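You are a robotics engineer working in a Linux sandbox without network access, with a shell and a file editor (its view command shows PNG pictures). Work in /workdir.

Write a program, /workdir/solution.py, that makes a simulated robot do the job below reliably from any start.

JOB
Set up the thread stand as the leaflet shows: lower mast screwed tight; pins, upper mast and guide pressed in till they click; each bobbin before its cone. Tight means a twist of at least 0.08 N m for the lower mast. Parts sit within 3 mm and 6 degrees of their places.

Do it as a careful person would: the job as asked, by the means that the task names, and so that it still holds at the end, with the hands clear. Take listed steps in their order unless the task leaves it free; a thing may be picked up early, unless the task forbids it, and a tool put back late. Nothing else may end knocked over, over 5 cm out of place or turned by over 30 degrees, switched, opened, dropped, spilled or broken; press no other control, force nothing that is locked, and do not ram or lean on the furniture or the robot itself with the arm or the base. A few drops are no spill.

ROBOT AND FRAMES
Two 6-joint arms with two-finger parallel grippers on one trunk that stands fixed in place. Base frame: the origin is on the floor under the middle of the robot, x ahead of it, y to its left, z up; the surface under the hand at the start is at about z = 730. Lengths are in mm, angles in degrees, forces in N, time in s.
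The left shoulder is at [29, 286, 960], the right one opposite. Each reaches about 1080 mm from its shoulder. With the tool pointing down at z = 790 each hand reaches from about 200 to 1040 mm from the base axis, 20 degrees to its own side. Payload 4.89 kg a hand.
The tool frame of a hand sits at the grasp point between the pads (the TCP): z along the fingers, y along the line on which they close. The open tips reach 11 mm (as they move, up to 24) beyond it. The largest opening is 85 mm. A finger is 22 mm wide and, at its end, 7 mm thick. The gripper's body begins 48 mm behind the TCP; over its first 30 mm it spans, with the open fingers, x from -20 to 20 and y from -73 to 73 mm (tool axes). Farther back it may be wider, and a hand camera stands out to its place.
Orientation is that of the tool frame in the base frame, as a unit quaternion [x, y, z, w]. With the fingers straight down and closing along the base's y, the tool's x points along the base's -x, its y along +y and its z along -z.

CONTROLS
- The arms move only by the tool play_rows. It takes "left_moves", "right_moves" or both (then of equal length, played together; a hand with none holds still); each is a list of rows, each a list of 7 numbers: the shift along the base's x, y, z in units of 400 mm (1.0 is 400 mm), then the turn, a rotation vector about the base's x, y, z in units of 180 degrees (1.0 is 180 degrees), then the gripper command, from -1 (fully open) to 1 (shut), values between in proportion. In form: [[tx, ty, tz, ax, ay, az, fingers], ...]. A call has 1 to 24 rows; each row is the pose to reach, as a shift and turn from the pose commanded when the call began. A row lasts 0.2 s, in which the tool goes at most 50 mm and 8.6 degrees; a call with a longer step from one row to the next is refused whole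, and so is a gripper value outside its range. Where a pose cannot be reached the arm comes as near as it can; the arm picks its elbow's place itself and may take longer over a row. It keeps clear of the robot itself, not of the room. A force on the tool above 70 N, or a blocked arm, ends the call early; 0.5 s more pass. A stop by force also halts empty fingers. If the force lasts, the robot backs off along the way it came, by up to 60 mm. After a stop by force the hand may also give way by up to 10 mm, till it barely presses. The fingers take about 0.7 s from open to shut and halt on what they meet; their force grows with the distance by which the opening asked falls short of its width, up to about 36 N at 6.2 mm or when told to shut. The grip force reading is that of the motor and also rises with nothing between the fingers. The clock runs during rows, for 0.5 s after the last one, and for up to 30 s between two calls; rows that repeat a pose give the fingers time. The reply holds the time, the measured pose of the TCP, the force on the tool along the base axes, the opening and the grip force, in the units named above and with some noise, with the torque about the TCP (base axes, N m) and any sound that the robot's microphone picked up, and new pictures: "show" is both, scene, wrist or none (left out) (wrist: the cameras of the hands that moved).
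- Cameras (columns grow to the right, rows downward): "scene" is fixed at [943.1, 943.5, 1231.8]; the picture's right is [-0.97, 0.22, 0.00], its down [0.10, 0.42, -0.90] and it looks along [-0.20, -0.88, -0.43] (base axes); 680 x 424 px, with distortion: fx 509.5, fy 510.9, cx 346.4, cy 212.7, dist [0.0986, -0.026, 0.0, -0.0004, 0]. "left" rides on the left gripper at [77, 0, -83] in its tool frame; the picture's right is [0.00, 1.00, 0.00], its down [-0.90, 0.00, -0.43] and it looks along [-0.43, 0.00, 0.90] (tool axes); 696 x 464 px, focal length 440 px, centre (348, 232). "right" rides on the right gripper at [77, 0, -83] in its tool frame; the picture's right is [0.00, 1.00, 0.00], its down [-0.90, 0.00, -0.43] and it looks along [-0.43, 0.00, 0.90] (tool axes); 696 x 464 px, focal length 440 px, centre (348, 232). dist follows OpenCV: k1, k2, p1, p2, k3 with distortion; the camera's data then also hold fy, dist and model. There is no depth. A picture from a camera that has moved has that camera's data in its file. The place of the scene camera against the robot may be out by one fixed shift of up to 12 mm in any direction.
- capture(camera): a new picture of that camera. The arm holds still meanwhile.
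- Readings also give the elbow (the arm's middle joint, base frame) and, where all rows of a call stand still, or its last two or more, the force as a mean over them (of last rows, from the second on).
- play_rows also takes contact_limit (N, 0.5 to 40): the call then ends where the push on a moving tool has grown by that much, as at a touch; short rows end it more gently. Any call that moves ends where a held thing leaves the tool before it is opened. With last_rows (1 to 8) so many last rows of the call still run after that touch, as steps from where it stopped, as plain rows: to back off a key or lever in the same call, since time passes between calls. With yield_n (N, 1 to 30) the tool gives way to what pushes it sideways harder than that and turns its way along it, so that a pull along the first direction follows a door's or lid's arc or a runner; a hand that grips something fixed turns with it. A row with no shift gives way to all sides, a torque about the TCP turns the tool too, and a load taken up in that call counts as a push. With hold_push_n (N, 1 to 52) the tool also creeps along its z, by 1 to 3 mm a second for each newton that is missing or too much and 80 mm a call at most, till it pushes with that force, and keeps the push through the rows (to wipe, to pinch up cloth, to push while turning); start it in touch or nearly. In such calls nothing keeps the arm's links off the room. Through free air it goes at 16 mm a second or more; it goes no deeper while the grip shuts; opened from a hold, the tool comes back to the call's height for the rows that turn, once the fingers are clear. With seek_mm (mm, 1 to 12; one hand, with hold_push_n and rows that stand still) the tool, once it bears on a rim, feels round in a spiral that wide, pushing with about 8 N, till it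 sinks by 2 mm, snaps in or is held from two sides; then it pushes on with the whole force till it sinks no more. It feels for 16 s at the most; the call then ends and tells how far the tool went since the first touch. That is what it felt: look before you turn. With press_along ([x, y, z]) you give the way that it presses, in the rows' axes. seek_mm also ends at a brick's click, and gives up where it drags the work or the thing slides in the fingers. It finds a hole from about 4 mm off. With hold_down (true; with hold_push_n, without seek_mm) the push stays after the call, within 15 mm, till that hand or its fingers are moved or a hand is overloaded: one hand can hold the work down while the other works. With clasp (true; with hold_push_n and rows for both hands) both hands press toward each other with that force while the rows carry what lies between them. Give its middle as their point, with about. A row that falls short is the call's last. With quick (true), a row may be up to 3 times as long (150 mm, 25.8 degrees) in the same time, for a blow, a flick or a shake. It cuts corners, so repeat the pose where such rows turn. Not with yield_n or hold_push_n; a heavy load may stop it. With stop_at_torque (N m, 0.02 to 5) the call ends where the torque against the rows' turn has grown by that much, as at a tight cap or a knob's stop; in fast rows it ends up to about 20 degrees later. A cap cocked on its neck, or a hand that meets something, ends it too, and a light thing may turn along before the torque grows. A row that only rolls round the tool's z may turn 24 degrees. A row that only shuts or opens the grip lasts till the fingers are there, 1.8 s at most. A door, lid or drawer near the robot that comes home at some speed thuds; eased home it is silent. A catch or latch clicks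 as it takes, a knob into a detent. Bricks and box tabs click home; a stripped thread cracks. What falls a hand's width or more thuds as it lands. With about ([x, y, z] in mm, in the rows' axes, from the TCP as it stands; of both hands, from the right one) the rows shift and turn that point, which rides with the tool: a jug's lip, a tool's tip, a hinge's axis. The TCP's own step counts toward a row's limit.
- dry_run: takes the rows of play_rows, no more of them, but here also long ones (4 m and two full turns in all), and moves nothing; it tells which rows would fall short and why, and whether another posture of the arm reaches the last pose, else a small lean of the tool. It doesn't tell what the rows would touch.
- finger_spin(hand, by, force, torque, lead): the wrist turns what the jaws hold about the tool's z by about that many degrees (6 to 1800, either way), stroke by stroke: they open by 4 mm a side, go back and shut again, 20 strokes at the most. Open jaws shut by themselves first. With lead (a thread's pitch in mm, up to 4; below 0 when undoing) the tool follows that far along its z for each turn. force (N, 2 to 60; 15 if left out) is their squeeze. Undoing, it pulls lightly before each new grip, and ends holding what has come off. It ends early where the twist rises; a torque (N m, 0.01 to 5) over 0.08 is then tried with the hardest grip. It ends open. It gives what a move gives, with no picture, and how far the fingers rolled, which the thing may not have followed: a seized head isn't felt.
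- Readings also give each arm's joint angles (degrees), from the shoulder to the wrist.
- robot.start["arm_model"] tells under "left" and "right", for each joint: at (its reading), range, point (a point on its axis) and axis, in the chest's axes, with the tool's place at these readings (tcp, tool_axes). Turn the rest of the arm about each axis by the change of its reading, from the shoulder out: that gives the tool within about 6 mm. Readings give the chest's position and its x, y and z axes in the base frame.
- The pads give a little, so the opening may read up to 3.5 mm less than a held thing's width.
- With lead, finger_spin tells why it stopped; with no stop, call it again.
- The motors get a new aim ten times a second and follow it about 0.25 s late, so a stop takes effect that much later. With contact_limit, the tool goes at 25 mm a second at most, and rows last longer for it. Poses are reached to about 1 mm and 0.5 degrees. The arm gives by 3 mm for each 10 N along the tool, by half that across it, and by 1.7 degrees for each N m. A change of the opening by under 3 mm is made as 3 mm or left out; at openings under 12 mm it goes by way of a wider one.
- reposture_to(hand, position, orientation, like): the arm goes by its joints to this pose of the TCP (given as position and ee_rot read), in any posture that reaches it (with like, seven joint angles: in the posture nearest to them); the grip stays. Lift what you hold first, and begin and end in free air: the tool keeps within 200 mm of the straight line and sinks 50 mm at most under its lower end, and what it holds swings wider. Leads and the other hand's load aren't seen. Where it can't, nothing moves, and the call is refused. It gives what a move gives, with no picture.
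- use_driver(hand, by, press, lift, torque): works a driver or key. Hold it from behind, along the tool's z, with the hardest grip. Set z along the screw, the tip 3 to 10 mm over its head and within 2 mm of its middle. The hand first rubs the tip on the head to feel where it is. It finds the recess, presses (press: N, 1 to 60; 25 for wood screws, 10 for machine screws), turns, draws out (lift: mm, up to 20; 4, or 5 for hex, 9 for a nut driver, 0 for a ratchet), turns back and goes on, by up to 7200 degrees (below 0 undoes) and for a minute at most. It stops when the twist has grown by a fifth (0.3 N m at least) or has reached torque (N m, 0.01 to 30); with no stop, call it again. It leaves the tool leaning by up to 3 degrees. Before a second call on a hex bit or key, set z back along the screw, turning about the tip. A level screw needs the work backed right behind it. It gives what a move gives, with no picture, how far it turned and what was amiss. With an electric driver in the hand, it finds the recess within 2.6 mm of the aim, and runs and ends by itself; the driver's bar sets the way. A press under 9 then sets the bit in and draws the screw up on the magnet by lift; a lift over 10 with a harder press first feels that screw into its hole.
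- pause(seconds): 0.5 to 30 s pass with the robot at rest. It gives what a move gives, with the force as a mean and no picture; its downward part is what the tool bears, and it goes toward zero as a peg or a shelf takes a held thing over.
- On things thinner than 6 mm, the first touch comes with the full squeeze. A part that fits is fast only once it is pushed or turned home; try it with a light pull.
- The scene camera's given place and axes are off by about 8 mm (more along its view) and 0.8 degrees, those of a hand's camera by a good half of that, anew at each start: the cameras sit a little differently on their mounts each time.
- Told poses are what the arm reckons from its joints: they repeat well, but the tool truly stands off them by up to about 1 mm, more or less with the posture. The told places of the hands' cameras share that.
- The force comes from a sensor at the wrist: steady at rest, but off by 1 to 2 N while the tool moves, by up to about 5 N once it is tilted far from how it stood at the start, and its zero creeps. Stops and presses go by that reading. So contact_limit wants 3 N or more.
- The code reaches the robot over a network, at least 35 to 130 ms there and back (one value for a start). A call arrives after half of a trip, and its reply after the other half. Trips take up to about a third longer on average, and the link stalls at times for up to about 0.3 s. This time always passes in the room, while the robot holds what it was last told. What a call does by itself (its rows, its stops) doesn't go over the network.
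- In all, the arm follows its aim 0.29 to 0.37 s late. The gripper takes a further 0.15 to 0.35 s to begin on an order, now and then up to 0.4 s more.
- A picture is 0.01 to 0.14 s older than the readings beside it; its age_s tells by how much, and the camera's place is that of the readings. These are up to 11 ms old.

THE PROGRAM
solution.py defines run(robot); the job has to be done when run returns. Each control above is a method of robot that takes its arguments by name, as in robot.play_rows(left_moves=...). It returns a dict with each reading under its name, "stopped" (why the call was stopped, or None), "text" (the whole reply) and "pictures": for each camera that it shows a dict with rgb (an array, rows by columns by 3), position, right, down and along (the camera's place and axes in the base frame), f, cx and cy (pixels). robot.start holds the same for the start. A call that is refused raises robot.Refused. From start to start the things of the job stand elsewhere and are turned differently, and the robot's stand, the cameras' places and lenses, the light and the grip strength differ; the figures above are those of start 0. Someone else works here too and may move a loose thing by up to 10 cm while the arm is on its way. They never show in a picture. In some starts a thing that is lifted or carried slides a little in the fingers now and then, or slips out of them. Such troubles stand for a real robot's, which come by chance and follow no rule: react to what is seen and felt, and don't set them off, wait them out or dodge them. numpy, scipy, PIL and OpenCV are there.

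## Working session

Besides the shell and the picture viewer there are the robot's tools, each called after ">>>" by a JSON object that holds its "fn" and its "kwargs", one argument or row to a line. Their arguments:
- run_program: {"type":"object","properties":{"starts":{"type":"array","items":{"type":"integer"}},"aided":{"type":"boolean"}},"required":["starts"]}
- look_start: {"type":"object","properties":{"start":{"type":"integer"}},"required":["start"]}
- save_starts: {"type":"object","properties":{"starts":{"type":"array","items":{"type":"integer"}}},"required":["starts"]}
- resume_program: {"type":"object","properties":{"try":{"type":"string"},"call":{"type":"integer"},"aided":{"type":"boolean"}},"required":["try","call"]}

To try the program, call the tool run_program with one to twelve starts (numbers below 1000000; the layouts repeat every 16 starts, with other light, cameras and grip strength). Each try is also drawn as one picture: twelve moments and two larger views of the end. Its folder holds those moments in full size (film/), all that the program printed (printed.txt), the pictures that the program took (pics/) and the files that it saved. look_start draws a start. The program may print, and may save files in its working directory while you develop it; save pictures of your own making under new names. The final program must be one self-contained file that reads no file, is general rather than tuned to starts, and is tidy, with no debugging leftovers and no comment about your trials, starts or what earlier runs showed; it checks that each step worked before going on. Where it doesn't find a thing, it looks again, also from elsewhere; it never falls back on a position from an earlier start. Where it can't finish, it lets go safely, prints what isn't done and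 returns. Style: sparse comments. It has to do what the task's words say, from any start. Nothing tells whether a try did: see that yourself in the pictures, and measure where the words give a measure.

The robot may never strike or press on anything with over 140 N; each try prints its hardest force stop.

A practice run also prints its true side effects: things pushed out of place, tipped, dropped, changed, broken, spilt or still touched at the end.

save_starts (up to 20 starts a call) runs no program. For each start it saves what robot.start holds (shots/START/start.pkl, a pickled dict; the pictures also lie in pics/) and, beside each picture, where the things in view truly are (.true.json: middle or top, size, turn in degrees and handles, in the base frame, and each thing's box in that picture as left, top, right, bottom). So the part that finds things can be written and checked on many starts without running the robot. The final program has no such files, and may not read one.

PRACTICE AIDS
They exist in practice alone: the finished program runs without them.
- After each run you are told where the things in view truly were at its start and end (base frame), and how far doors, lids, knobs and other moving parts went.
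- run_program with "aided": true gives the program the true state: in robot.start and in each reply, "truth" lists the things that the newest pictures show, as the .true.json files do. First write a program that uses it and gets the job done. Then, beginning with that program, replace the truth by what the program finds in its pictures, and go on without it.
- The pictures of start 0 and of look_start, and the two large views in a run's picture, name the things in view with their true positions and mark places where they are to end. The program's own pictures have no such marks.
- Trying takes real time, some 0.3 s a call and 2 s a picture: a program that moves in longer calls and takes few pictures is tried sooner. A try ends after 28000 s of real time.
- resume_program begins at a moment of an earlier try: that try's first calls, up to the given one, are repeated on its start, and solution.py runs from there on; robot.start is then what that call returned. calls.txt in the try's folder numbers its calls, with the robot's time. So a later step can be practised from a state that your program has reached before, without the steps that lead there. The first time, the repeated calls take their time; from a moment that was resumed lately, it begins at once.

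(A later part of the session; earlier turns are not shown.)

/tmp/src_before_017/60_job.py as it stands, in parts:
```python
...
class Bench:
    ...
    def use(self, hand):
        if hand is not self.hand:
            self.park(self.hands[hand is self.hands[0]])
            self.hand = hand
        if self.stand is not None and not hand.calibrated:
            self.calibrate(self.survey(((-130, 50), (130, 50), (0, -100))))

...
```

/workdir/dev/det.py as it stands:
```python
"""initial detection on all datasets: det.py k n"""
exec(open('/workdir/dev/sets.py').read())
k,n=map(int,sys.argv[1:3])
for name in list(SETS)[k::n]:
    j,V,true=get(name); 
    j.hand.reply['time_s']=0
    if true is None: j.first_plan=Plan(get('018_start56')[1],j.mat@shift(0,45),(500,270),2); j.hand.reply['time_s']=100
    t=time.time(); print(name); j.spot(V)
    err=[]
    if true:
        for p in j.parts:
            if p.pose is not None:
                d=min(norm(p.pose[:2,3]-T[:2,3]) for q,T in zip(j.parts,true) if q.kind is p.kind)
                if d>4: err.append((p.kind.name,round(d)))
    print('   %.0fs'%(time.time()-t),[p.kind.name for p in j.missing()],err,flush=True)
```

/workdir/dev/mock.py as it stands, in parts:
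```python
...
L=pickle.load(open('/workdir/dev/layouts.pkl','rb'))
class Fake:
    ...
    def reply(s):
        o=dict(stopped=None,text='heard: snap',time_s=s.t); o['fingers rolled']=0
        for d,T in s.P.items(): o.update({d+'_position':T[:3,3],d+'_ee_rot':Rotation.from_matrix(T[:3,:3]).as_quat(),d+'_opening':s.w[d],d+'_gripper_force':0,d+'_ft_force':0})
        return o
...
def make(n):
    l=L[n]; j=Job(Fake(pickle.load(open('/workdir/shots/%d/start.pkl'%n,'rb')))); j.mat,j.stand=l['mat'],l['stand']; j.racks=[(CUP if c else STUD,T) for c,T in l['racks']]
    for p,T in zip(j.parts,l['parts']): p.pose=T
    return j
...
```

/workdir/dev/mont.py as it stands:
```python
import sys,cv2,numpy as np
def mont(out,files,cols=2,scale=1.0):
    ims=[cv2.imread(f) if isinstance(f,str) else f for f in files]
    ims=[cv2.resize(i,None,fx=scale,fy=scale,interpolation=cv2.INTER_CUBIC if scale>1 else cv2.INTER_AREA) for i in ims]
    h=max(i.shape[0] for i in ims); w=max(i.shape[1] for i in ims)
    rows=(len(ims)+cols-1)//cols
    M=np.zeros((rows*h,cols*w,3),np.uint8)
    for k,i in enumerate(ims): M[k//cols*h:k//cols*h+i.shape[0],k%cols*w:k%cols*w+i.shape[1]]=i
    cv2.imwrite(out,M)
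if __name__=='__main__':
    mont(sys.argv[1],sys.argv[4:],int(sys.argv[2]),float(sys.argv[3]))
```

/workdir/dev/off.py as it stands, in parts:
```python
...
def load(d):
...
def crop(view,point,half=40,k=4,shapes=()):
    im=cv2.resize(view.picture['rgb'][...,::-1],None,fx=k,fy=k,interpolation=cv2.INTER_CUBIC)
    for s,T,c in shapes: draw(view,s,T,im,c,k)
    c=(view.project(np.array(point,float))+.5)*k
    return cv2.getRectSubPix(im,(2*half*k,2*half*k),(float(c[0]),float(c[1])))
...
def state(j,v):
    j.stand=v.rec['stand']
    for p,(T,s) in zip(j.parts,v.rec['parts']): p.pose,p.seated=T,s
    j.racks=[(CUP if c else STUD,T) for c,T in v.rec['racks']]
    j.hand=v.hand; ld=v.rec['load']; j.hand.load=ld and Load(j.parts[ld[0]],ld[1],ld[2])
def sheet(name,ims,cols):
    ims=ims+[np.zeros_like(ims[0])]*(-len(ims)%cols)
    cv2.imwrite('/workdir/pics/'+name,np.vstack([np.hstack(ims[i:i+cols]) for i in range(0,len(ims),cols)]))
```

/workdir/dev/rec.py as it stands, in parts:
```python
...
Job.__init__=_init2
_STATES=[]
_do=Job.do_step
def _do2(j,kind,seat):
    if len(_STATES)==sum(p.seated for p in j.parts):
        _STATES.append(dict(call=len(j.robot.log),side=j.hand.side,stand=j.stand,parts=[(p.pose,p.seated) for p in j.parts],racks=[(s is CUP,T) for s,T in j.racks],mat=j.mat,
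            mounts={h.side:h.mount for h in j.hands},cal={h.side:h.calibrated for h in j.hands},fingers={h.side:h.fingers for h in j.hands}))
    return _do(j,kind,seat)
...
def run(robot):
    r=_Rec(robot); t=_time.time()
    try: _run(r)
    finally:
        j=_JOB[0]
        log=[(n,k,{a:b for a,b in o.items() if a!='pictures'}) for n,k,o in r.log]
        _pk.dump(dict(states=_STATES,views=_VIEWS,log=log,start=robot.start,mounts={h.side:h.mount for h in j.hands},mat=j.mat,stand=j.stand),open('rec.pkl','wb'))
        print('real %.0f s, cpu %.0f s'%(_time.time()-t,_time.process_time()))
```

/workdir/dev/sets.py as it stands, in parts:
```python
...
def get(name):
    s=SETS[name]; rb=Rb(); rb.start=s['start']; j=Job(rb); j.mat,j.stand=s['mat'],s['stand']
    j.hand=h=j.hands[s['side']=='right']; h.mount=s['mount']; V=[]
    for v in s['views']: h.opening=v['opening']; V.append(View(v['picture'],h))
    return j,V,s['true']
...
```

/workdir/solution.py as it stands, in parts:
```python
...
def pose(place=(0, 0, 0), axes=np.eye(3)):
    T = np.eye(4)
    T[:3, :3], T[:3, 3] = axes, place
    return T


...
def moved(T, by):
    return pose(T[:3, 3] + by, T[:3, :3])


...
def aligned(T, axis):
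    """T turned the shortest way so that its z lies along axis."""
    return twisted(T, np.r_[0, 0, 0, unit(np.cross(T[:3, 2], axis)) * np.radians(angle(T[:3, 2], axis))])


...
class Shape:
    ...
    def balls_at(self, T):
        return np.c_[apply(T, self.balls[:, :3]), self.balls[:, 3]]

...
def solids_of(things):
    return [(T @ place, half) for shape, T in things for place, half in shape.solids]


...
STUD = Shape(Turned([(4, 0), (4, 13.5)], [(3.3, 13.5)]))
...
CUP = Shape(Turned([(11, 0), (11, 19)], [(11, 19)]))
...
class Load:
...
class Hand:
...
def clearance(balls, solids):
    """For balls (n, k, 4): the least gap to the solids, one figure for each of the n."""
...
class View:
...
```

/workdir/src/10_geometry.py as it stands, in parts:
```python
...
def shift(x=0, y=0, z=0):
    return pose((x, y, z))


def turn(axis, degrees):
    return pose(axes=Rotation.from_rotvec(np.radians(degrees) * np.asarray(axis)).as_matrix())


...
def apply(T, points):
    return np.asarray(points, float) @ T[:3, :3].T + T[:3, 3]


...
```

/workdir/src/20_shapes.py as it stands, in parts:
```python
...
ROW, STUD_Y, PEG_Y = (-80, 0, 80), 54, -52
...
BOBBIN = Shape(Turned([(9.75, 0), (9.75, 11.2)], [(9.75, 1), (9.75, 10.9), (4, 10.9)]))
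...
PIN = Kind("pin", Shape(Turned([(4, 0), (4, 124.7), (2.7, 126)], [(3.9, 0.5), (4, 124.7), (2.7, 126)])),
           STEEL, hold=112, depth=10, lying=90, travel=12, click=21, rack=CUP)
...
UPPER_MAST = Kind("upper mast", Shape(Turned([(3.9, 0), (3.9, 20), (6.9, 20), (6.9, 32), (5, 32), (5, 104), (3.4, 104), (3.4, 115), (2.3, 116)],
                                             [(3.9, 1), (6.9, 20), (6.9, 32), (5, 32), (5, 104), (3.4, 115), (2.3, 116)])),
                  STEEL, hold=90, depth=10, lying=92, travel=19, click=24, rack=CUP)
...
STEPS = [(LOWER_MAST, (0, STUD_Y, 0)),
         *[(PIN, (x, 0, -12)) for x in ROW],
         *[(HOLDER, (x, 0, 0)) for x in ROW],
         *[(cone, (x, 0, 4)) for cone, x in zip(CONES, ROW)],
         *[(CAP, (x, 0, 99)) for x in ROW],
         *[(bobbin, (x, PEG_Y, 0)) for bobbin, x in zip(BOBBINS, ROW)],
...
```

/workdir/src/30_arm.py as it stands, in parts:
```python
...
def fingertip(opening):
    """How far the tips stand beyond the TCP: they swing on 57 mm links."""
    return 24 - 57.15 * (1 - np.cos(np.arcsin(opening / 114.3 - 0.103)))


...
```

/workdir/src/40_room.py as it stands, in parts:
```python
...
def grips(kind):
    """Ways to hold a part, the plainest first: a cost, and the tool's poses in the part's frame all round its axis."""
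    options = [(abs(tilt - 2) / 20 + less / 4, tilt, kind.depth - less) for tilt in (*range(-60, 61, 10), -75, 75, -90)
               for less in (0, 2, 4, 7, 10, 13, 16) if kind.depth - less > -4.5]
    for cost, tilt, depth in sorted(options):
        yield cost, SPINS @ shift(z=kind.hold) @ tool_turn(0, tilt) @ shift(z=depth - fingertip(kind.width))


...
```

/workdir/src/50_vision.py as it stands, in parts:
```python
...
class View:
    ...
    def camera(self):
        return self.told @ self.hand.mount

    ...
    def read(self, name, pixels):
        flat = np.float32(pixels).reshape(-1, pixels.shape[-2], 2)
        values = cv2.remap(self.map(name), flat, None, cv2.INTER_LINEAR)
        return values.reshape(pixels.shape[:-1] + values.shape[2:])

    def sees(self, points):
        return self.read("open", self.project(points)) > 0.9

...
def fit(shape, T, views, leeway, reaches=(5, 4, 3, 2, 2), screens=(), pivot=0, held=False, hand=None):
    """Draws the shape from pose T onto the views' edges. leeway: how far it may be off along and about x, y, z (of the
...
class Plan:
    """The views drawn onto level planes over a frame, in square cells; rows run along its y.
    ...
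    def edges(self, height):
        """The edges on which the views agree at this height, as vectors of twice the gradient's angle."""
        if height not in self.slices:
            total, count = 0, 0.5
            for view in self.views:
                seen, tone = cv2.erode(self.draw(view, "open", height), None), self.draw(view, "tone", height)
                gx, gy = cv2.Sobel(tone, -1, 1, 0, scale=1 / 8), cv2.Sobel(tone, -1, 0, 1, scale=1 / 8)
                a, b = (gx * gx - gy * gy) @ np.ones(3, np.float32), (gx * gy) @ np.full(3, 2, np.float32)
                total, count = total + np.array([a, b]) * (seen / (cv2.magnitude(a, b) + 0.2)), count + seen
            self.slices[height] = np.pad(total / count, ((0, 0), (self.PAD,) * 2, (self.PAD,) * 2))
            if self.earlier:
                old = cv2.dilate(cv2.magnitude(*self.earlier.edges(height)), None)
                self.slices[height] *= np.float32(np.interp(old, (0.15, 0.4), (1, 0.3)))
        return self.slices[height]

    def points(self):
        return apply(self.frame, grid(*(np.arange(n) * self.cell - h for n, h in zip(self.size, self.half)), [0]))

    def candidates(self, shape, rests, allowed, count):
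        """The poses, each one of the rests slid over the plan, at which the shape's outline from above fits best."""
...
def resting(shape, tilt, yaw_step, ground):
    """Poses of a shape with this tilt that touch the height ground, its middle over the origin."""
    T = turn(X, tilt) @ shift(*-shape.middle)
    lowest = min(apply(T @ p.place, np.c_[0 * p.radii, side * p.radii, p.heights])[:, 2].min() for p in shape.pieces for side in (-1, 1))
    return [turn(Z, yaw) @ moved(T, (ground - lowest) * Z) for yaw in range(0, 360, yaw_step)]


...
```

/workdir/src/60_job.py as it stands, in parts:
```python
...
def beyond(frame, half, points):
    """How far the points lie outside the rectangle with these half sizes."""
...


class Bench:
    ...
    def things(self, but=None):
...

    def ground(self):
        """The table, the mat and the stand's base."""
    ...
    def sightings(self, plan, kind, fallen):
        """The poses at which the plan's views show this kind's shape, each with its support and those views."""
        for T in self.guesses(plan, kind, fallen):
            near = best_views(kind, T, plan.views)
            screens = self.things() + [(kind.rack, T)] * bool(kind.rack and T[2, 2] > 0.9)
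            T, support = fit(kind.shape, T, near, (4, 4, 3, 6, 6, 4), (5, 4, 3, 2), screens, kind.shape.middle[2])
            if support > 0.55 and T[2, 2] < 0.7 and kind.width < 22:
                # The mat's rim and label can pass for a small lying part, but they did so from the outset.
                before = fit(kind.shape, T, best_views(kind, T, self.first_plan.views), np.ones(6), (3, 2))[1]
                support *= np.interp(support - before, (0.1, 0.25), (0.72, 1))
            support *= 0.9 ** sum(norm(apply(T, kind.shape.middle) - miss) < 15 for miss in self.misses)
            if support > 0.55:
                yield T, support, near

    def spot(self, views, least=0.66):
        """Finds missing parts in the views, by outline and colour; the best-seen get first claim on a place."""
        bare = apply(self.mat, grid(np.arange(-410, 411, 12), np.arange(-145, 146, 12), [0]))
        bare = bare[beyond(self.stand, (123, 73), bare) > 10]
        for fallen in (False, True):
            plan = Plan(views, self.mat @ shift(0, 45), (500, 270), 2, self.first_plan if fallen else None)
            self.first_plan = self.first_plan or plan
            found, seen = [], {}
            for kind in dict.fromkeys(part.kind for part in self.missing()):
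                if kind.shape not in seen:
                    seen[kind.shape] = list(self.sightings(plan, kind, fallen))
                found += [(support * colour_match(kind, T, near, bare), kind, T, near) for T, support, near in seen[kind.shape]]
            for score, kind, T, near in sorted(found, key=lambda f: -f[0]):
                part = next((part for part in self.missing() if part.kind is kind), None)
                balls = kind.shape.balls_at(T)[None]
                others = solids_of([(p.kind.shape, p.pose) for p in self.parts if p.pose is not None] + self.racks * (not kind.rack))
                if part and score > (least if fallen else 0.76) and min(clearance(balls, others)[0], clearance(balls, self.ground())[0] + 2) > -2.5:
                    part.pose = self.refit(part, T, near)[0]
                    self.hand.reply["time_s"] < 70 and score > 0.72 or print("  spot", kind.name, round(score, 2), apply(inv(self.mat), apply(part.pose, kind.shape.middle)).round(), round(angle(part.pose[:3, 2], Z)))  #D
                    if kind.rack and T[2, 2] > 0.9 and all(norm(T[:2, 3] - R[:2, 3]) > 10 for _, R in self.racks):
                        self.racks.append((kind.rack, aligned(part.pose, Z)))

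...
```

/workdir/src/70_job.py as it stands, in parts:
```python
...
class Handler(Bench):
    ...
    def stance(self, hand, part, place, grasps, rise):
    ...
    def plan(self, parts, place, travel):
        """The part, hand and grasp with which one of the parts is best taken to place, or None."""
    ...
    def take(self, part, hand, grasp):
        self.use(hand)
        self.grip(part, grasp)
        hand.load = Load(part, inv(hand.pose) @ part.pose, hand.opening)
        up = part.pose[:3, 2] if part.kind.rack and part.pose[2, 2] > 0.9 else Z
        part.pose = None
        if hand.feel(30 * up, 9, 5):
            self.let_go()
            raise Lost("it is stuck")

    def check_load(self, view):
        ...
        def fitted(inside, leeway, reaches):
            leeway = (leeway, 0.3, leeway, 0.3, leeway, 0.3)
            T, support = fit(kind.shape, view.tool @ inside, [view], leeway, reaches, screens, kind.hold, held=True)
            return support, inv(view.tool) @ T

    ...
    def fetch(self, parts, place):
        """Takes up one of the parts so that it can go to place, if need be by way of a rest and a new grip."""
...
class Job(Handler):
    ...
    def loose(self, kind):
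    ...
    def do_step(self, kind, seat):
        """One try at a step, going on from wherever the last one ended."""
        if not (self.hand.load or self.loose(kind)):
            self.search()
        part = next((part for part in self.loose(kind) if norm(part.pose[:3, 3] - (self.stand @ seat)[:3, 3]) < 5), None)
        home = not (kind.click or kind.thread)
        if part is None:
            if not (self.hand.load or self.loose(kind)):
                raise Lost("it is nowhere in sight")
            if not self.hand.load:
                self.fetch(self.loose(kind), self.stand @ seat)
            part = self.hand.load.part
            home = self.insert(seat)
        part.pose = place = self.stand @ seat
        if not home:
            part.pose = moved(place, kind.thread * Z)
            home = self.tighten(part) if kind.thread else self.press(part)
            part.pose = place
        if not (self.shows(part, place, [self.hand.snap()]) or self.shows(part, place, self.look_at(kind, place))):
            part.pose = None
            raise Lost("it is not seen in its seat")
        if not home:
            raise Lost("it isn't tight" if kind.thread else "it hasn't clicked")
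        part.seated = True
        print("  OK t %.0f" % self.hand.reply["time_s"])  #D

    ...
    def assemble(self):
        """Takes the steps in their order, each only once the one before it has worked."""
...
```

View /workdir/pics/a.png

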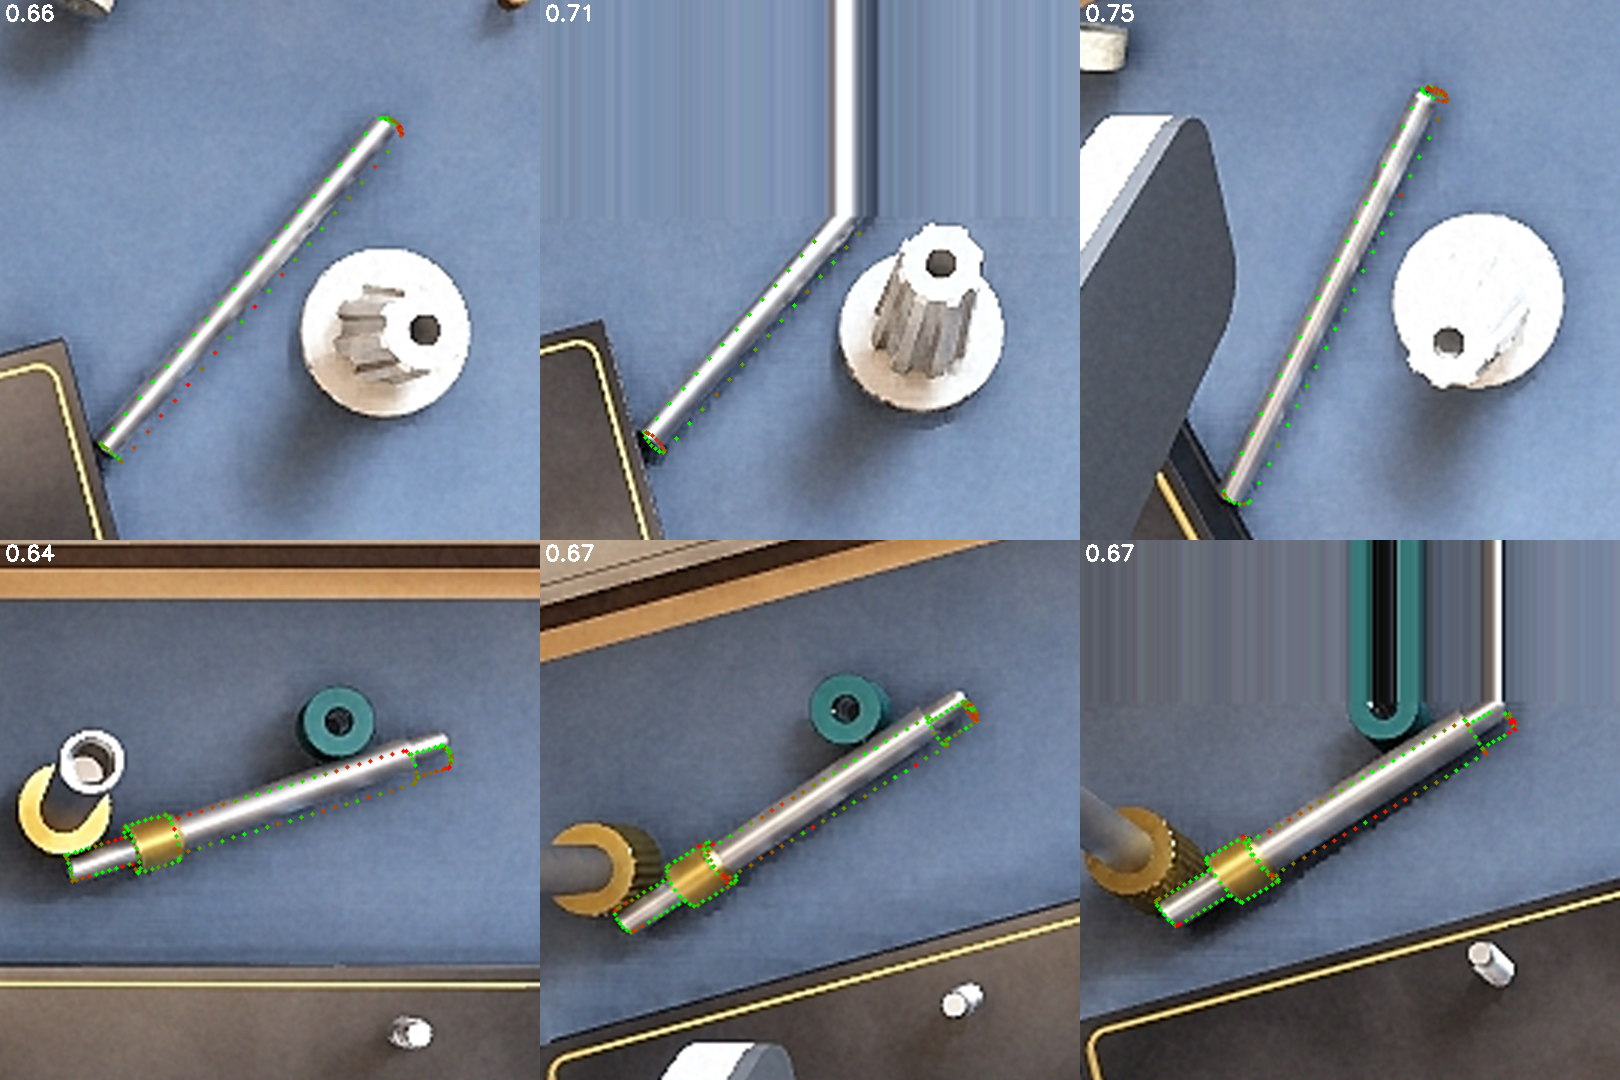

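```bash
cd /workdir && python3 - <<'E'
def sub(f,a,b):
    s=open(f).read(); assert s.count(a)==1,(f,a,s.count(a)); open(f,'w').write(s.replace(a,b))
sub('src/50_vision.py','''            self.slices[height] = np.pad(total / count, ((0, 0), (self.PAD,) * 2, (self.PAD,) * 2))
            if self.earlier:
                old = cv2.dilate(cv2.magnitude(*self.earlier.edges(height)), None)
                self.slices[height] *= np.float32(np.interp(old, (0.15, 0.4), (1, 0.3)))
''','''            self.slices[height] = now = np.pad(total / count, ((0, 0), (self.PAD,) * 2, (self.PAD,) * 2))
            if self.earlier:
                now *= 1 - 0.7 * np.clip(np.sum(now * self.earlier.edges(height), 0) / (np.sum(now * now, 0) + 1e-4), 0, 1)
''')
sub('src/60_job.py','np.interp(support - before, (0.1, 0.25), (0.72, 1))','np.interp(support - before, (0.1, 0.35), (0.72, 1.12))')
E
cat > /tmp/a.py <<'E'
exec(open('/workdir/dev/sets.py').read())
for nm in ('019a','019b'):
  j,V,_=get(nm); F=get('018_start56')[1]; j.first_plan=Plan(F,j.mat@shift(0,45),(500,270),2); plan = Plan(V, j.mat @ shift(0, 45), (500, 270), 2,j.first_plan); plain=Plan(V, j.mat @ shift(0, 45), (500, 270), 2)
  for pl in (plan,plain):
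    for sh,tilt,step,at in ((BOBBIN,90,12,(156,142)),(PIN.shape,90,3,(174,42)),(UPPER_MAST.shape,92,3,(-32,93)),(PIN.shape,0,360,(-301,-91))):
        c=pl.candidates(sh,resting(sh,tilt,step,0),np.ones(len(plan.points()),bool),200)
        print([i for i,T in enumerate(c) if norm(apply(inv(j.mat),apply(T,sh.middle))[:2]-at)<16],end=' ')
    print()
E
python3 /tmp/a.py
```

```text
[0] [3] [1] [10] 
[0] [0] [8] [15] 
[0] [3] [0] [13, 142] 
[0] [2] [0] [21] 
```

```bash
cd /workdir && cat > /tmp/a.py <<'E'
exec(open('/workdir/dev/off.py').read())
for d in ('015_start1','016_start13','017_start49'):
    j,V,r=load('/workdir/runs/'+d); out=[]
    for v in V:
        if v.rec['load']:
            state(j,v); l=j.hand.load; k=l.part.kind; a=l.inside
            T,s=fit(k.shape,v.tool@a,[v],(1,2,1,1,1,1),(4,3,2,2),j.things(),k.hold,held=True); b=inv(v.tool)@T
            out.append('%s %.1f/%.1f %.1f/%.1f'%(k.name[:4],apply(a,k.hold*Z)[1],apply(b,k.hold*Z)[1],np.degrees(a[1,2]),np.degrees(b[1,2])))
    print(d,' | '.join(out))
E
python3 /tmp/a.py; (python3 dev/det.py 0 2 > /tmp/o0 & python3 dev/det.py 1 2 >/tmp/o1; wait); cat /tmp/o0 /tmp/o1 | grep -v "spot.* 0.[89]"
```

```text
015_start1 lowe -0.2/0.1 -0.1/0.3 | pin -0.0/-0.1 0.1/0.1 | pin 0.4/-0.1 0.0/0.1 | pin 0.0/0.2 -0.4/0.0 | cone -0.0/-0.1 0.1/-0.2 | cone -0.2/0.2 0.2/0.3 | cone 0.1/0.2 0.2/0.1 | cone 0.2/0.1 0.2/0.6 | cone 0.2/0.0 -0.1/-0.3 | cone 0.1/0.0 -0.1/-0.3 | cone 0.0/0.0 -0.2/-0.3 | cone 0.0/0.0 -0.2/-0.1 | cone 0.3/0.1 -0.1/-0.0 | cone 0.1/0.0 -0.1/0.1 | cone -0.3/0.1 0.1/0.1 | red  -0.2/-0.2 -0.1/-0.2 | teal 0.4/-0.1 -0.1/0.0 | cap 0.3/0.0 0.2/0.1 | cap 0.1/-0.0 -0.1/0.0 | red  -0.1/-0.1 0.2/0.2 | crea 0.2/-0.0 -0.1/-0.1 | teal 0.1/-0.0 -0.0/0.1 | teal -0.0/0.0 -0.0/0.1 | teal -0.0/0.0 -0.0/-0.0 | teal 0.0/0.1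 -0.0/-0.1 | teal -0.3/-0.1 -0.1/0.1 | teal -0.1/-0.0 -0.0/-0.0 | teal -0.1/-0.1 -0.0/0.1 | teal -0.1/0.0 -0.0/-0.1 | teal -0.4/-0.1 0.1/0.2 | teal -0.1/-0.1 0.2/0.2 | uppe 0.4/-0.0 0.0/-0.1 | guid -0.2/0.3 -0.0/-0.5
016_start13 lowe 0.2/0.3 0.1/0.0 | pin -0.1/0.4 0.2/0.2 | pin 0.4/0.4 -0.1/0.0 | pin 0.2/0.2 0.0/-0.2 | pin 0.3/0.4 -0.1/0.6 | pin 0.2/0.4 0.4/0.5 | pin 0.4/0.9 0.5/0.7 | pin -0.8/0.4 -0.2/0.6 | cone 0.7/0.3 0.1/0.7 | cone 0.7/0.4 0.3/0.8 | cone 0.7/0.5 0.1/0.4 | crea -0.1/0.1 -0.3/-0.2 | teal 0.1/0.5 0.0/0.1 | cap -0.1/0.4 -0.1/-0.2 | cap 0.3/0.5 -0.2/-0.2 | red  0.6/0.4 -0.2/-0.1 | crea -0.5/0.3 0.2/0.1 | teal 0.0/0.3 0.1/0.1 | uppe -0.0/0.3 0.2/0.2 | guid -0.1/-0.2 0.0/1.0
017_start49 lowe -0.0/-0.3 0.3/-0.0 | pin -0.1/-0.2 0.1/0.0 | pin 0.4/-0.2 -0.2/0.0
010_start32
  spot cone holder 0.71 [ 106. -148.   16.] 0
   32s [] [('pin', 7)]
010_start35
   20s [] []
010_start38
   13s [] []
010_start42
  spot cap 0.72 [ 117. -175.    7.] 31
   27s [] []
010_start44
  spot upper mast 0.7 [329.  99.  61.] 0
   24s [] []
015_start1
  spot cream cone 0.68 [ -43. -158.   58.] 0
   26s [] []
017_start49
   17s [] []
018_start56
   13s [] []
019b
  spot cone holder 0.78 [152. -89.  17.] 0
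  spot cream cone 0.77 [-379.   38.   58.] 0
   38s ['red cone'] []
010_start34
   21s [] []
010_start37
   12s [] []
010_start40
   13s [] []
010_start43
   20s [] []
011_start0
   11s [] [('pin', 7)]
016_start13
   16s [] [('teal cone', 7)]
018_start54
   19s [] [('pin', 10)]
019a
  spot pin 0.75 [174.  42.   4.] 90
  spot upper mast 0.72 [-32.  92.   5.] 92
  spot pin 0.71 [ 325. -118.    7.] 91
   31s ['red cone'] []
```

```bash
cd /workdir && python3 - <<'E'
def sub(f,a,b):
    s=open(f).read(); assert s.count(a)==1,(f,a,s.count(a)); open(f,'w').write(s.replace(a,b))
sub('src/60_job.py','''                balls = kind.shape.balls_at(T)[None]
                others = solids_of([(p.kind.shape, p.pose) for p in self.parts if p.pose is not None] + self.racks * (not kind.rack))
                if part and score > (least if fallen else 0.76) and min(clearance(balls, others)[0], clearance(balls, self.ground())[0] + 2) > -2.5:
''','''                if part and score > (least if fallen else 0.76) and self.has_room(kind, T):
''')
sub('src/60_job.py','''    def spot(self, views''','''    def has_room(self, kind, T):
        """Could a part be at T, given the ground and the things already found?"""
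        balls = kind.shape.balls_at(T)[:, None]
        others = [(part.kind.shape, part.pose) for part in self.parts if part.pose is not None] + ([] if kind.rack else self.racks)
        gaps = clearance(balls, solids_of(others))
        return gaps.min() > -2.5 and np.median(gaps) > 3 and clearance(balls, self.ground()).min() > -4.5

    def spot(self, views''')
sub('src/70_job.py','''        hand.load = Load(part, inv(hand.pose) @ part.pose, hand.opening)
''','''        # Closing, the pads draw the part's axis into the plane midway between them.
        inside = inv(hand.pose) @ part.pose @ shift(z=part.kind.hold)
        inside = moved(aligned(inside, inside[:3, 2] * [1, 0, 1]), -inside[1, 3] * Y) @ shift(z=-part.kind.hold)
        hand.load = Load(part, inside, hand.opening)
''')
sub('src/70_job.py','leeway = (leeway, 0.3, leeway, 0.3, leeway, 0.3)','leeway = (leeway, 0.5, leeway, 0.4, leeway, 0.4)')
sub('src/70_job.py','''                self.fetch(self.loose(kind), self.stand @ seat)
''','''                in_the_way = [part for part in self.loose(kind) if beyond(self.stand, (123, 73), [part.pose[:3, 3]]) < 0]
                self.fetch(in_the_way or self.loose(kind), self.stand @ seat)
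''')
E
cat > dev/restore.py <<'E'
"""helpers for building resuming solutions"""
import pickle,base64,subprocess,cv2
def first_views(run):
    r=pickle.load(open('/workdir/runs/'+run+'/rec.pkl','rb'))
    if r.get('first'): return r['first']
    n=next(i for i,v in enumerate(r['views']) if any(T is not None for T,_ in v['parts']))
    return [dict(side=v['side'],opening=v['opening'],picture={**v['picture'],'rgb':cv2.imencode('.jpg',v['picture']['rgb'],[1,98])[1]}) for v in r['views'][:n]]
def build(st,extra='',tails=()):
    open('/tmp/resume_tail.py','w').write('''
import base64 as _b
_ST=_pk.loads(_b.b64decode(%r))
_FIRST.extend(_ST['first'])
def _bearings(self):
    self.mat,self.stand=_ST['mat'],_ST['stand']; self.racks=[(CUP if c else STUD,T) for c,T in _ST['racks']]
    for p,(T,s) in zip(self.parts,_ST['parts']): p.pose,p.seated=T,s
    for h in self.hands:
        h.mount,h.calibrated,h.fingers=_ST['mounts'][h.side],_ST['cal'][h.side],_ST['fingers'][h.side]
        if h.side==_ST['side']: self.hand=h
    V=[]
    for v in _ST['first']:
        w=View({**v['picture'],'rgb':cv2.imdecode(v['picture']['rgb'],1)},self.hands[v['side']=='right']); w.opening=v['opening']; V.append(w)
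    self.first_plan=Plan(V,self.mat@shift(0,45),(500,270),2)
Job.get_bearings=_bearings
_note=Hand.note
def _note2(self,reply,aim=None):
    if self.side+'_opening' not in reply: reply={**_ST['reply'],**{k:v for k,v in reply.items() if k=='pictures'}}
    return _note(self,reply,aim)
Hand.note=_note2
'''%(base64.b64encode(pickle.dumps(st)),)+extra)
    subprocess.check_call(['/workdir/dev/build.sh','dev/rec.py','/tmp/resume_tail.py',*tails])
E
cat > dev/resume.py <<'E'
#!/usr/bin/env python3
"""resume.py RUN STEP [extra tail]: builds solution.py that goes on before step STEP (index into that run's states); prints the call to resume from"""
import sys
from restore import *
run,step=sys.argv[1],int(sys.argv[2]); r=pickle.load(open('/workdir/runs/'+run+'/rec.pkl','rb'))
st=next(s for s in r['states'] if sum(x for _,x in s['parts'])==step)
build({**st,'first':first_views(run),'reply':[o for n,k,o in r['log'][:st['call']] if 'left_position' in o][-1]},tails=sys.argv[3:])
print('resume from call',st['call'],'(+ the calls that run itself repeated)')
E
python3 - <<'E'
def sub(f,a,b):
    s=open(f).read(); assert s.count(a)==1,(f,a,s.count(a)); open(f,'w').write(s.replace(a,b))
sub('/workdir/dev/rec.py','_STATES=[]\n','_STATES=[]\n_FIRST=[]\n')
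sub('/workdir/dev/rec.py','if len(_STATES)==sum(p.seated for p in j.parts):','if not _STATES or sum(s for _,s in _STATES[-1]["parts"])<j.done:')
sub('/workdir/dev/rec.py','dict(states=_STATES,','dict(first=_FIRST,states=_STATES,')
E
head -5 runs/019_start56/calls.txt; tail -3 runs/019_start56/calls.txt
cat > /tmp/mk.py <<'E'
exec(open('/workdir/dev/sets.py').read())
from restore import *
j,V,_=get('019b'); j.first_plan=Plan(get('018_start56')[1],j.mat@shift(0,45),(500,270),2); j.hand.reply['time_s']=100; j.spot(V)
r=pickle.load(open('/workdir/runs/019_start56/rec.pkl','rb'))
st=dict(mat=j.mat,stand=j.stand,racks=r['views'][-1]['racks']+[(s is CUP,T) for s,T in j.racks],parts=[(p.pose,False) for p in j.parts],mounts=r['mounts'],cal=dict(left=True,right=False),fingers=dict(left=85,right=85),side='left',first=first_views('018_start56'),reply=[o for n,k,o in r['log'] if 'left_position' in o][-1])
pickle.dump(st,open('/workdir/dev/st019.pkl','wb'))
E
python3 /tmp/mk.py
```

```text
1 4.1 s play_rows
2 8.0 s play_rows
3 8.0 s capture
4 11.8 s play_rows
5 11.9 s capture
191 414.6 s play_rows
192 414.7 s capture
193 418.2 s play_rows
  spot red bobbin 0.91 [-240.  -30.    6.] 0
  spot guide 0.9 [311. -93.   6.] 0
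  spot cap 0.89 [-150.  -60.   11.] 0
  spot lower mast 0.87 [-91.  90.  23.] 0
  spot teal bobbin 0.86 [-13. 116.   6.] 0
  spot cap 0.86 [ 175. -110.   14.] 12
  spot cone holder 0.86 [214.  24.  17.] 0
  spot cone holder 0.85 [-367.  -65.   17.] 0
  spot teal cone 0.85 [-184.   47.   58.] 0
  spot pin 0.84 [-303.  114.   70.] 0
  spot cone holder 0.78 [152. -89.  17.] 0
  spot cream cone 0.77 [-379.   38.   58.] 0
  spot cream bobbin 0.92 [156. 142.  10.] 89
  spot cap 0.85 [ 33. -31.  27.] 0
  spot pin 0.85 [-301.  -91.   70.] 0
  spot pin 0.8 [174.  42.   4.] 90
  spot upper mast 0.8 [-32.  93.   6.] 91
```

```bash
cd /workdir && cat > /tmp/a.py <<'E'
import sys; sys.argv=sys.argv[:1]
exec(open('/workdir/dev/mock.py').read())
st=pickle.load(open('/workdir/dev/st019.pkl','rb'))
L[8]=dict(mat=st['mat'],stand=st['stand'],racks=st['racks'],parts=[T for T,_ in st['parts']])
j=make(8); j.parts[7].pose=moved(aligned(j.mat,Z),apply(j.mat,[250,-20,0])-j.mat[:3,3])
t=time.time()
try: j.use(j.hands[0]); j.assemble()
except Lost as e: print('FAILED',e)
print(time.time()-t)
E
python3 /tmp/a.py | cut -c1-200
```

```text
plan lower mast left cost 0.5 tilt 10 tip 70.2 close 1.00 [0. 0. 0.] 0.0 grip 14.0/14.0 0N
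  sunk 8.0 [0. 0.]  left -0.1 0  OK t 36
plan pin left cost 0.8 tilt 0 tip 102.0 close 1.00 [0. 0. 0.] 0.0 grip 8.0/8.0 0N
  sunk 8.0 [0. 0.]  left 4.0 0  OK t 57
plan pin left cost 2.6 tilt 40 tip 104.3 close 1.00 [0. 0. 0.] 0.0 grip 8.0/8.0 0N
  sunk 8.0 [0. 0.]  left 4.0 0  OK t 81
plan pin left cost 1.9 tilt 30 tip 103.3plan pin left cost 0.9 tilt 10 tip 102.2plan pin left cost 2.2 tilt 30 tip 103.3plan pin left cost 2.6 tilt 40 tip 104.3plan pin left cost 2.6 tilt 40 tip 104.3
plan pin left cost 1.9 tilt 30 tip 103.3plan pin left cost 0.9 tilt 10 tip 102.2plan pin left cost 2.2 tilt 30 tip 103.3plan pin left cost 2.6 tilt 40 tip 104.3plan pin left cost 2.6 tilt 40 tip 104.3
plan pin left cost 1.9 tilt 30 tip 103.3plan pin left cost 0.9 tilt 10 tip 102.2plan pin left cost 2.2 tilt 30 tip 103.3plan pin left cost 2.6 tilt 40 tip 104.3plan pin left cost 2.6 tilt 40 tip 104.3
plan pin left cost 1.9 tilt 30 tip 103.3plan pin left cost 0.9 tilt 10 tip 102.2plan pin left cost 2.2 tilt 30 tip 103.3plan pin left cost 2.6 tilt 40 tip 104.3plan pin left cost 2.6 tilt 40 tip 104.3
plan pin left cost 1.9 tilt 30 tip 103.3plan pin left cost 0.9 tilt 10 tip 102.2plan pin left cost 2.2 tilt 30 tip 103.3plan pin left cost 2.6 tilt 40 tip 104.3plan pin left cost 2.6 tilt 40 tip 104.3
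plan pin left cost 1.9 tilt 30 tip 103.3plan pin left cost 0.9 tilt 10 tip 102.2plan pin left cost 2.2 tilt 30 tip 103.3plan pin left cost 2.6 tilt 40 tip 104.3plan pin left cost 2.6 tilt 40 tip 104.3
plan pin left cost 1.9 tilt 30 tip 103.3plan pin left cost 0.9 tilt 10 tip 102.2plan pin left cost 2.2 tilt 30 tip 103.3plan pin left cost 2.6 tilt 40 tip 104.3plan pin left cost 2.6 tilt 40 tip 104.3
plan pin left cost 1.9 tilt 30 tip 103.3plan pin left cost 0.9 tilt 10 tip 102.2plan pin left cost 2.2 tilt 30 tip 103.3plan pin left cost 2.6 tilt 40 tip 104.3plan pin left cost 2.6 tilt 40 tip 104.3
plan pin left cost 1.9 tilt 30 tip 103.3plan pin left cost 0.9 tilt 10 tip 102.2plan pin left cost 2.2 tilt 30 tip 103.3plan pin left cost 2.6 tilt 40 tip 104.3plan pin left cost 2.6 tilt 40 tip 104.3
FAILED the pin could not be fitted
111.92260575294495
```

```bash
cd /workdir && cat > /tmp/a.py <<'E'
import sys; sys.argv=sys.argv[:1]
exec(open('/workdir/dev/mock.py').read())
st=pickle.load(open('/workdir/dev/st019.pkl','rb'))
L[8]=dict(mat=st['mat'],stand=st['stand'],racks=st['racks'],parts=[T for T,_ in st['parts']])
j=make(8); j.use(j.hands[0])
for i in (0,1,2): j.parts[i].pose,j.parts[i].seated=j.stand@shift(*STEPS[i][1]),True
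p=j.parts[3]; print(apply(inv(j.mat),apply(p.pose,[[0,0,0],[0,0,126]])))
for flip in (np.eye(4),shift(z=126)@turn(X,180)):
  for cost,g in grips(PIN):
    tilt=np.degrees(np.arctan2(-g[0][2,0],-g[0][2,2])); depth=(g[0]@[0,0,fingertip(8),1]-[0,0,112,1])[:3]@g[0][:3,2]
    for h in j.hands:
        take=j.stance(h,p,p.pose@flip,g,25)
        if np.isfinite(take.min()): print(h.side,'tilt %.0f depth %.0f take %.1f'%(tilt,depth,take.min()),[ '%.1f'%j.stance(h,p,j.stand@shift(x,0,-12),g,12).min() for x in ROW])
  print()
E
python3 /tmp/a.py | cut -c1-200
```

```text
[[232.5   81.37   3.59]
 [128.38  10.43   4.61]]

left tilt 75 depth -3 take 1.4 ['0.7', '0.7', '0.0']
right tilt 75 depth -3 take 0.6 ['1.5', '0.7', '0.0']
left tilt -90 depth 0 take 1.4 ['inf', 'inf', 'inf']
right tilt -90 depth 0 take 1.4 ['inf', 'inf', 'inf']
left tilt -75 depth -3 take 1.4 ['1.8', '1.6', '0.6']
right tilt -75 depth -3 take 0.6 ['1.5', '1.6', '0.7']
left tilt -90 depth -3 take 1.1 ['inf', 'inf', 'inf']
right tilt -90 depth -3 take 0.4 ['inf', 'inf', 'inf']
```

```bash
cd /workdir && cat > /tmp/a.py <<'E'
exec(open('/workdir/dev/sets.py').read())
ims=[]
j,V,_=get('019b'); st=pickle.load(open('/workdir/dev/st019.pkl','rb')); T=moved(st['parts'][3][0],[2.6,-.5,0])
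for z in (0,126):
    p=apply(T,z*Z); vs=sorted([v for v in V if v.sees(np.array([p]))[0]],key=lambda v:norm(v.camera[:3,3]-p))
    ims+=[crop(v,p,15,10) for v in vs[:5]]
for d in ('015_start1','016_start13'):
    j,V,r=load('/workdir/runs/'+d)
    for v in V:
        if v.rec['load'] and v.rec['load'][0] in (1,2,3): ims.append(crop(v,apply(v.tool@v.rec['load'][1],2*Z),15,10))
sheet('a.png',ims[:20],5)
E
python3 /tmp/a.py; ls pics | head -50; cat shots/0/pics/000_left.true.json | head -30
```

```text
a.png
room.png
s019.png
tops.png
tops2.png
{"time_s": 0.0, "things": [{"name": "stand base", "centre": [725.0, 124.0, 754.0], "size": [246.0, 146.0, 31.0], "yaw": -135.0, "tilt": 0, "foot_top_z": [739.0, 770.0], "box": [162, 185, 433, 415]}, {"name": "cone holder", "centre": [840.0, 263.0, 759.0], "size": [48.0, 48.0, 40.0], "yaw": -131.0, "tilt": 0, "foot_top_z": [739.0, 779.0], "box": [407, 375, 449, 426]}, {"name": "red thread cone", "centre": [515.0, -262.0, 786.0], "size": [54.0, 54.0, 95.0], "yaw": -139.0, "tilt": 0, "foot_top_z": [739.0, 834.0]}, {"name": "spool cap", "centre": [471.0, 97.0, 740.0], "size": [27.0, 28.0, 21.0], "yaw": -7.0, "tilt": 0, "foot_top_z": [730.0, 751.0], "box": [239, 28, 274, 65]}, {"name": "red wound bobbin", "centre": [866.0, 81.0, 745.0], "size": [20.0, 21.0, 12.0], "yaw": -135.0, "tilt": 0, "foot_top_z": [739.0, 751.0], "box": [263, 401, 282, 421]}, {"name": "cone holder", "centre": [996.0, 401.0, 759.0], "size": [48.0, 48.0, 40.0], "yaw": 120.0, "tilt": 0, "foot_top_z": [739.0, 779.0]}, {"name": "cream thread cone", "centre": [857.0, 386.0, 786.0], "size": [54.0, 54.0, 95.0], "yaw": -113.0, "tilt": 0, "foot_top_z": [739.0, 834.0]}, {"name": "spool cap", "centre": [634.0, 230.0, 749.0], "size": [27.0, 28.0, 21.0], "yaw": -163.0, "tilt":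 0, "foot_top_z": [739.0, 760.0], "box": [394, 218, 424, 248]}, {"name": "cream wound bobbin", "centre": [762.0, -32.0, 745.0], "size": [20.0, 21.0, 12.0], "yaw": -150.0, "tilt": 0, "foot_top_z": [739.0, 751.0]}, {"name": "cone holder", "centre": [561.0, 136.0, 759.0], "size": [48.0, 48.0, 40.0], "yaw": -40.0, "tilt": 0, "foot_top_z": [739.0, 779.0], "box": [281, 131, 335, 184]}, {"name": "teal thread cone", "centre": [899.0, 227.0, 786.0], "size": [54.0, 54.0, 95.0], "yaw": 45.0, "tilt": 0, "foot_top_z": [739.0, 834.0], "box": [373, 416, 419, 464]}, {"name": "spool cap", "centre": [721.0, 288.0, 749.0], "size": [27.0, 28.0, 21.0], "yaw": -56.0, "tilt": 0, "foot_top_z": [739.0, 760.0], "box": [446, 294, 474, 323]}, {"name": "teal wound bobbin", "centre": [750.0, -78.0, 745.0], "size": [20.0, 21.0, 12.0], "yaw": -18.0, "tilt": 0, "foot_top_z": [739.0, 751.0], "box": [103, 321, 127, 343]}, {"name": "spool pin", "centre": [1040.0, 240.0, 802.0], "size": [8.0, 8.0, 126.0], "yaw": -135.0, "tilt": 0, "foot_top_z": [739.0, 865.0]}, {"name": "spool pin", "centre": [1001.0, 201.0, 802.0], "size": [8.0, 8.0, 126.0], "yaw": -135.0, "tilt": 0, "foot_top_z": [739.0, 865.0]}, {"name": "spool pin", "centre": [962.0, 162.0, 802.0], "size": [8.0, 8.0, 126.0], "yaw": -135.0, "tilt": 0, "foot_top_z": [739.0, 865.0]}]}
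```

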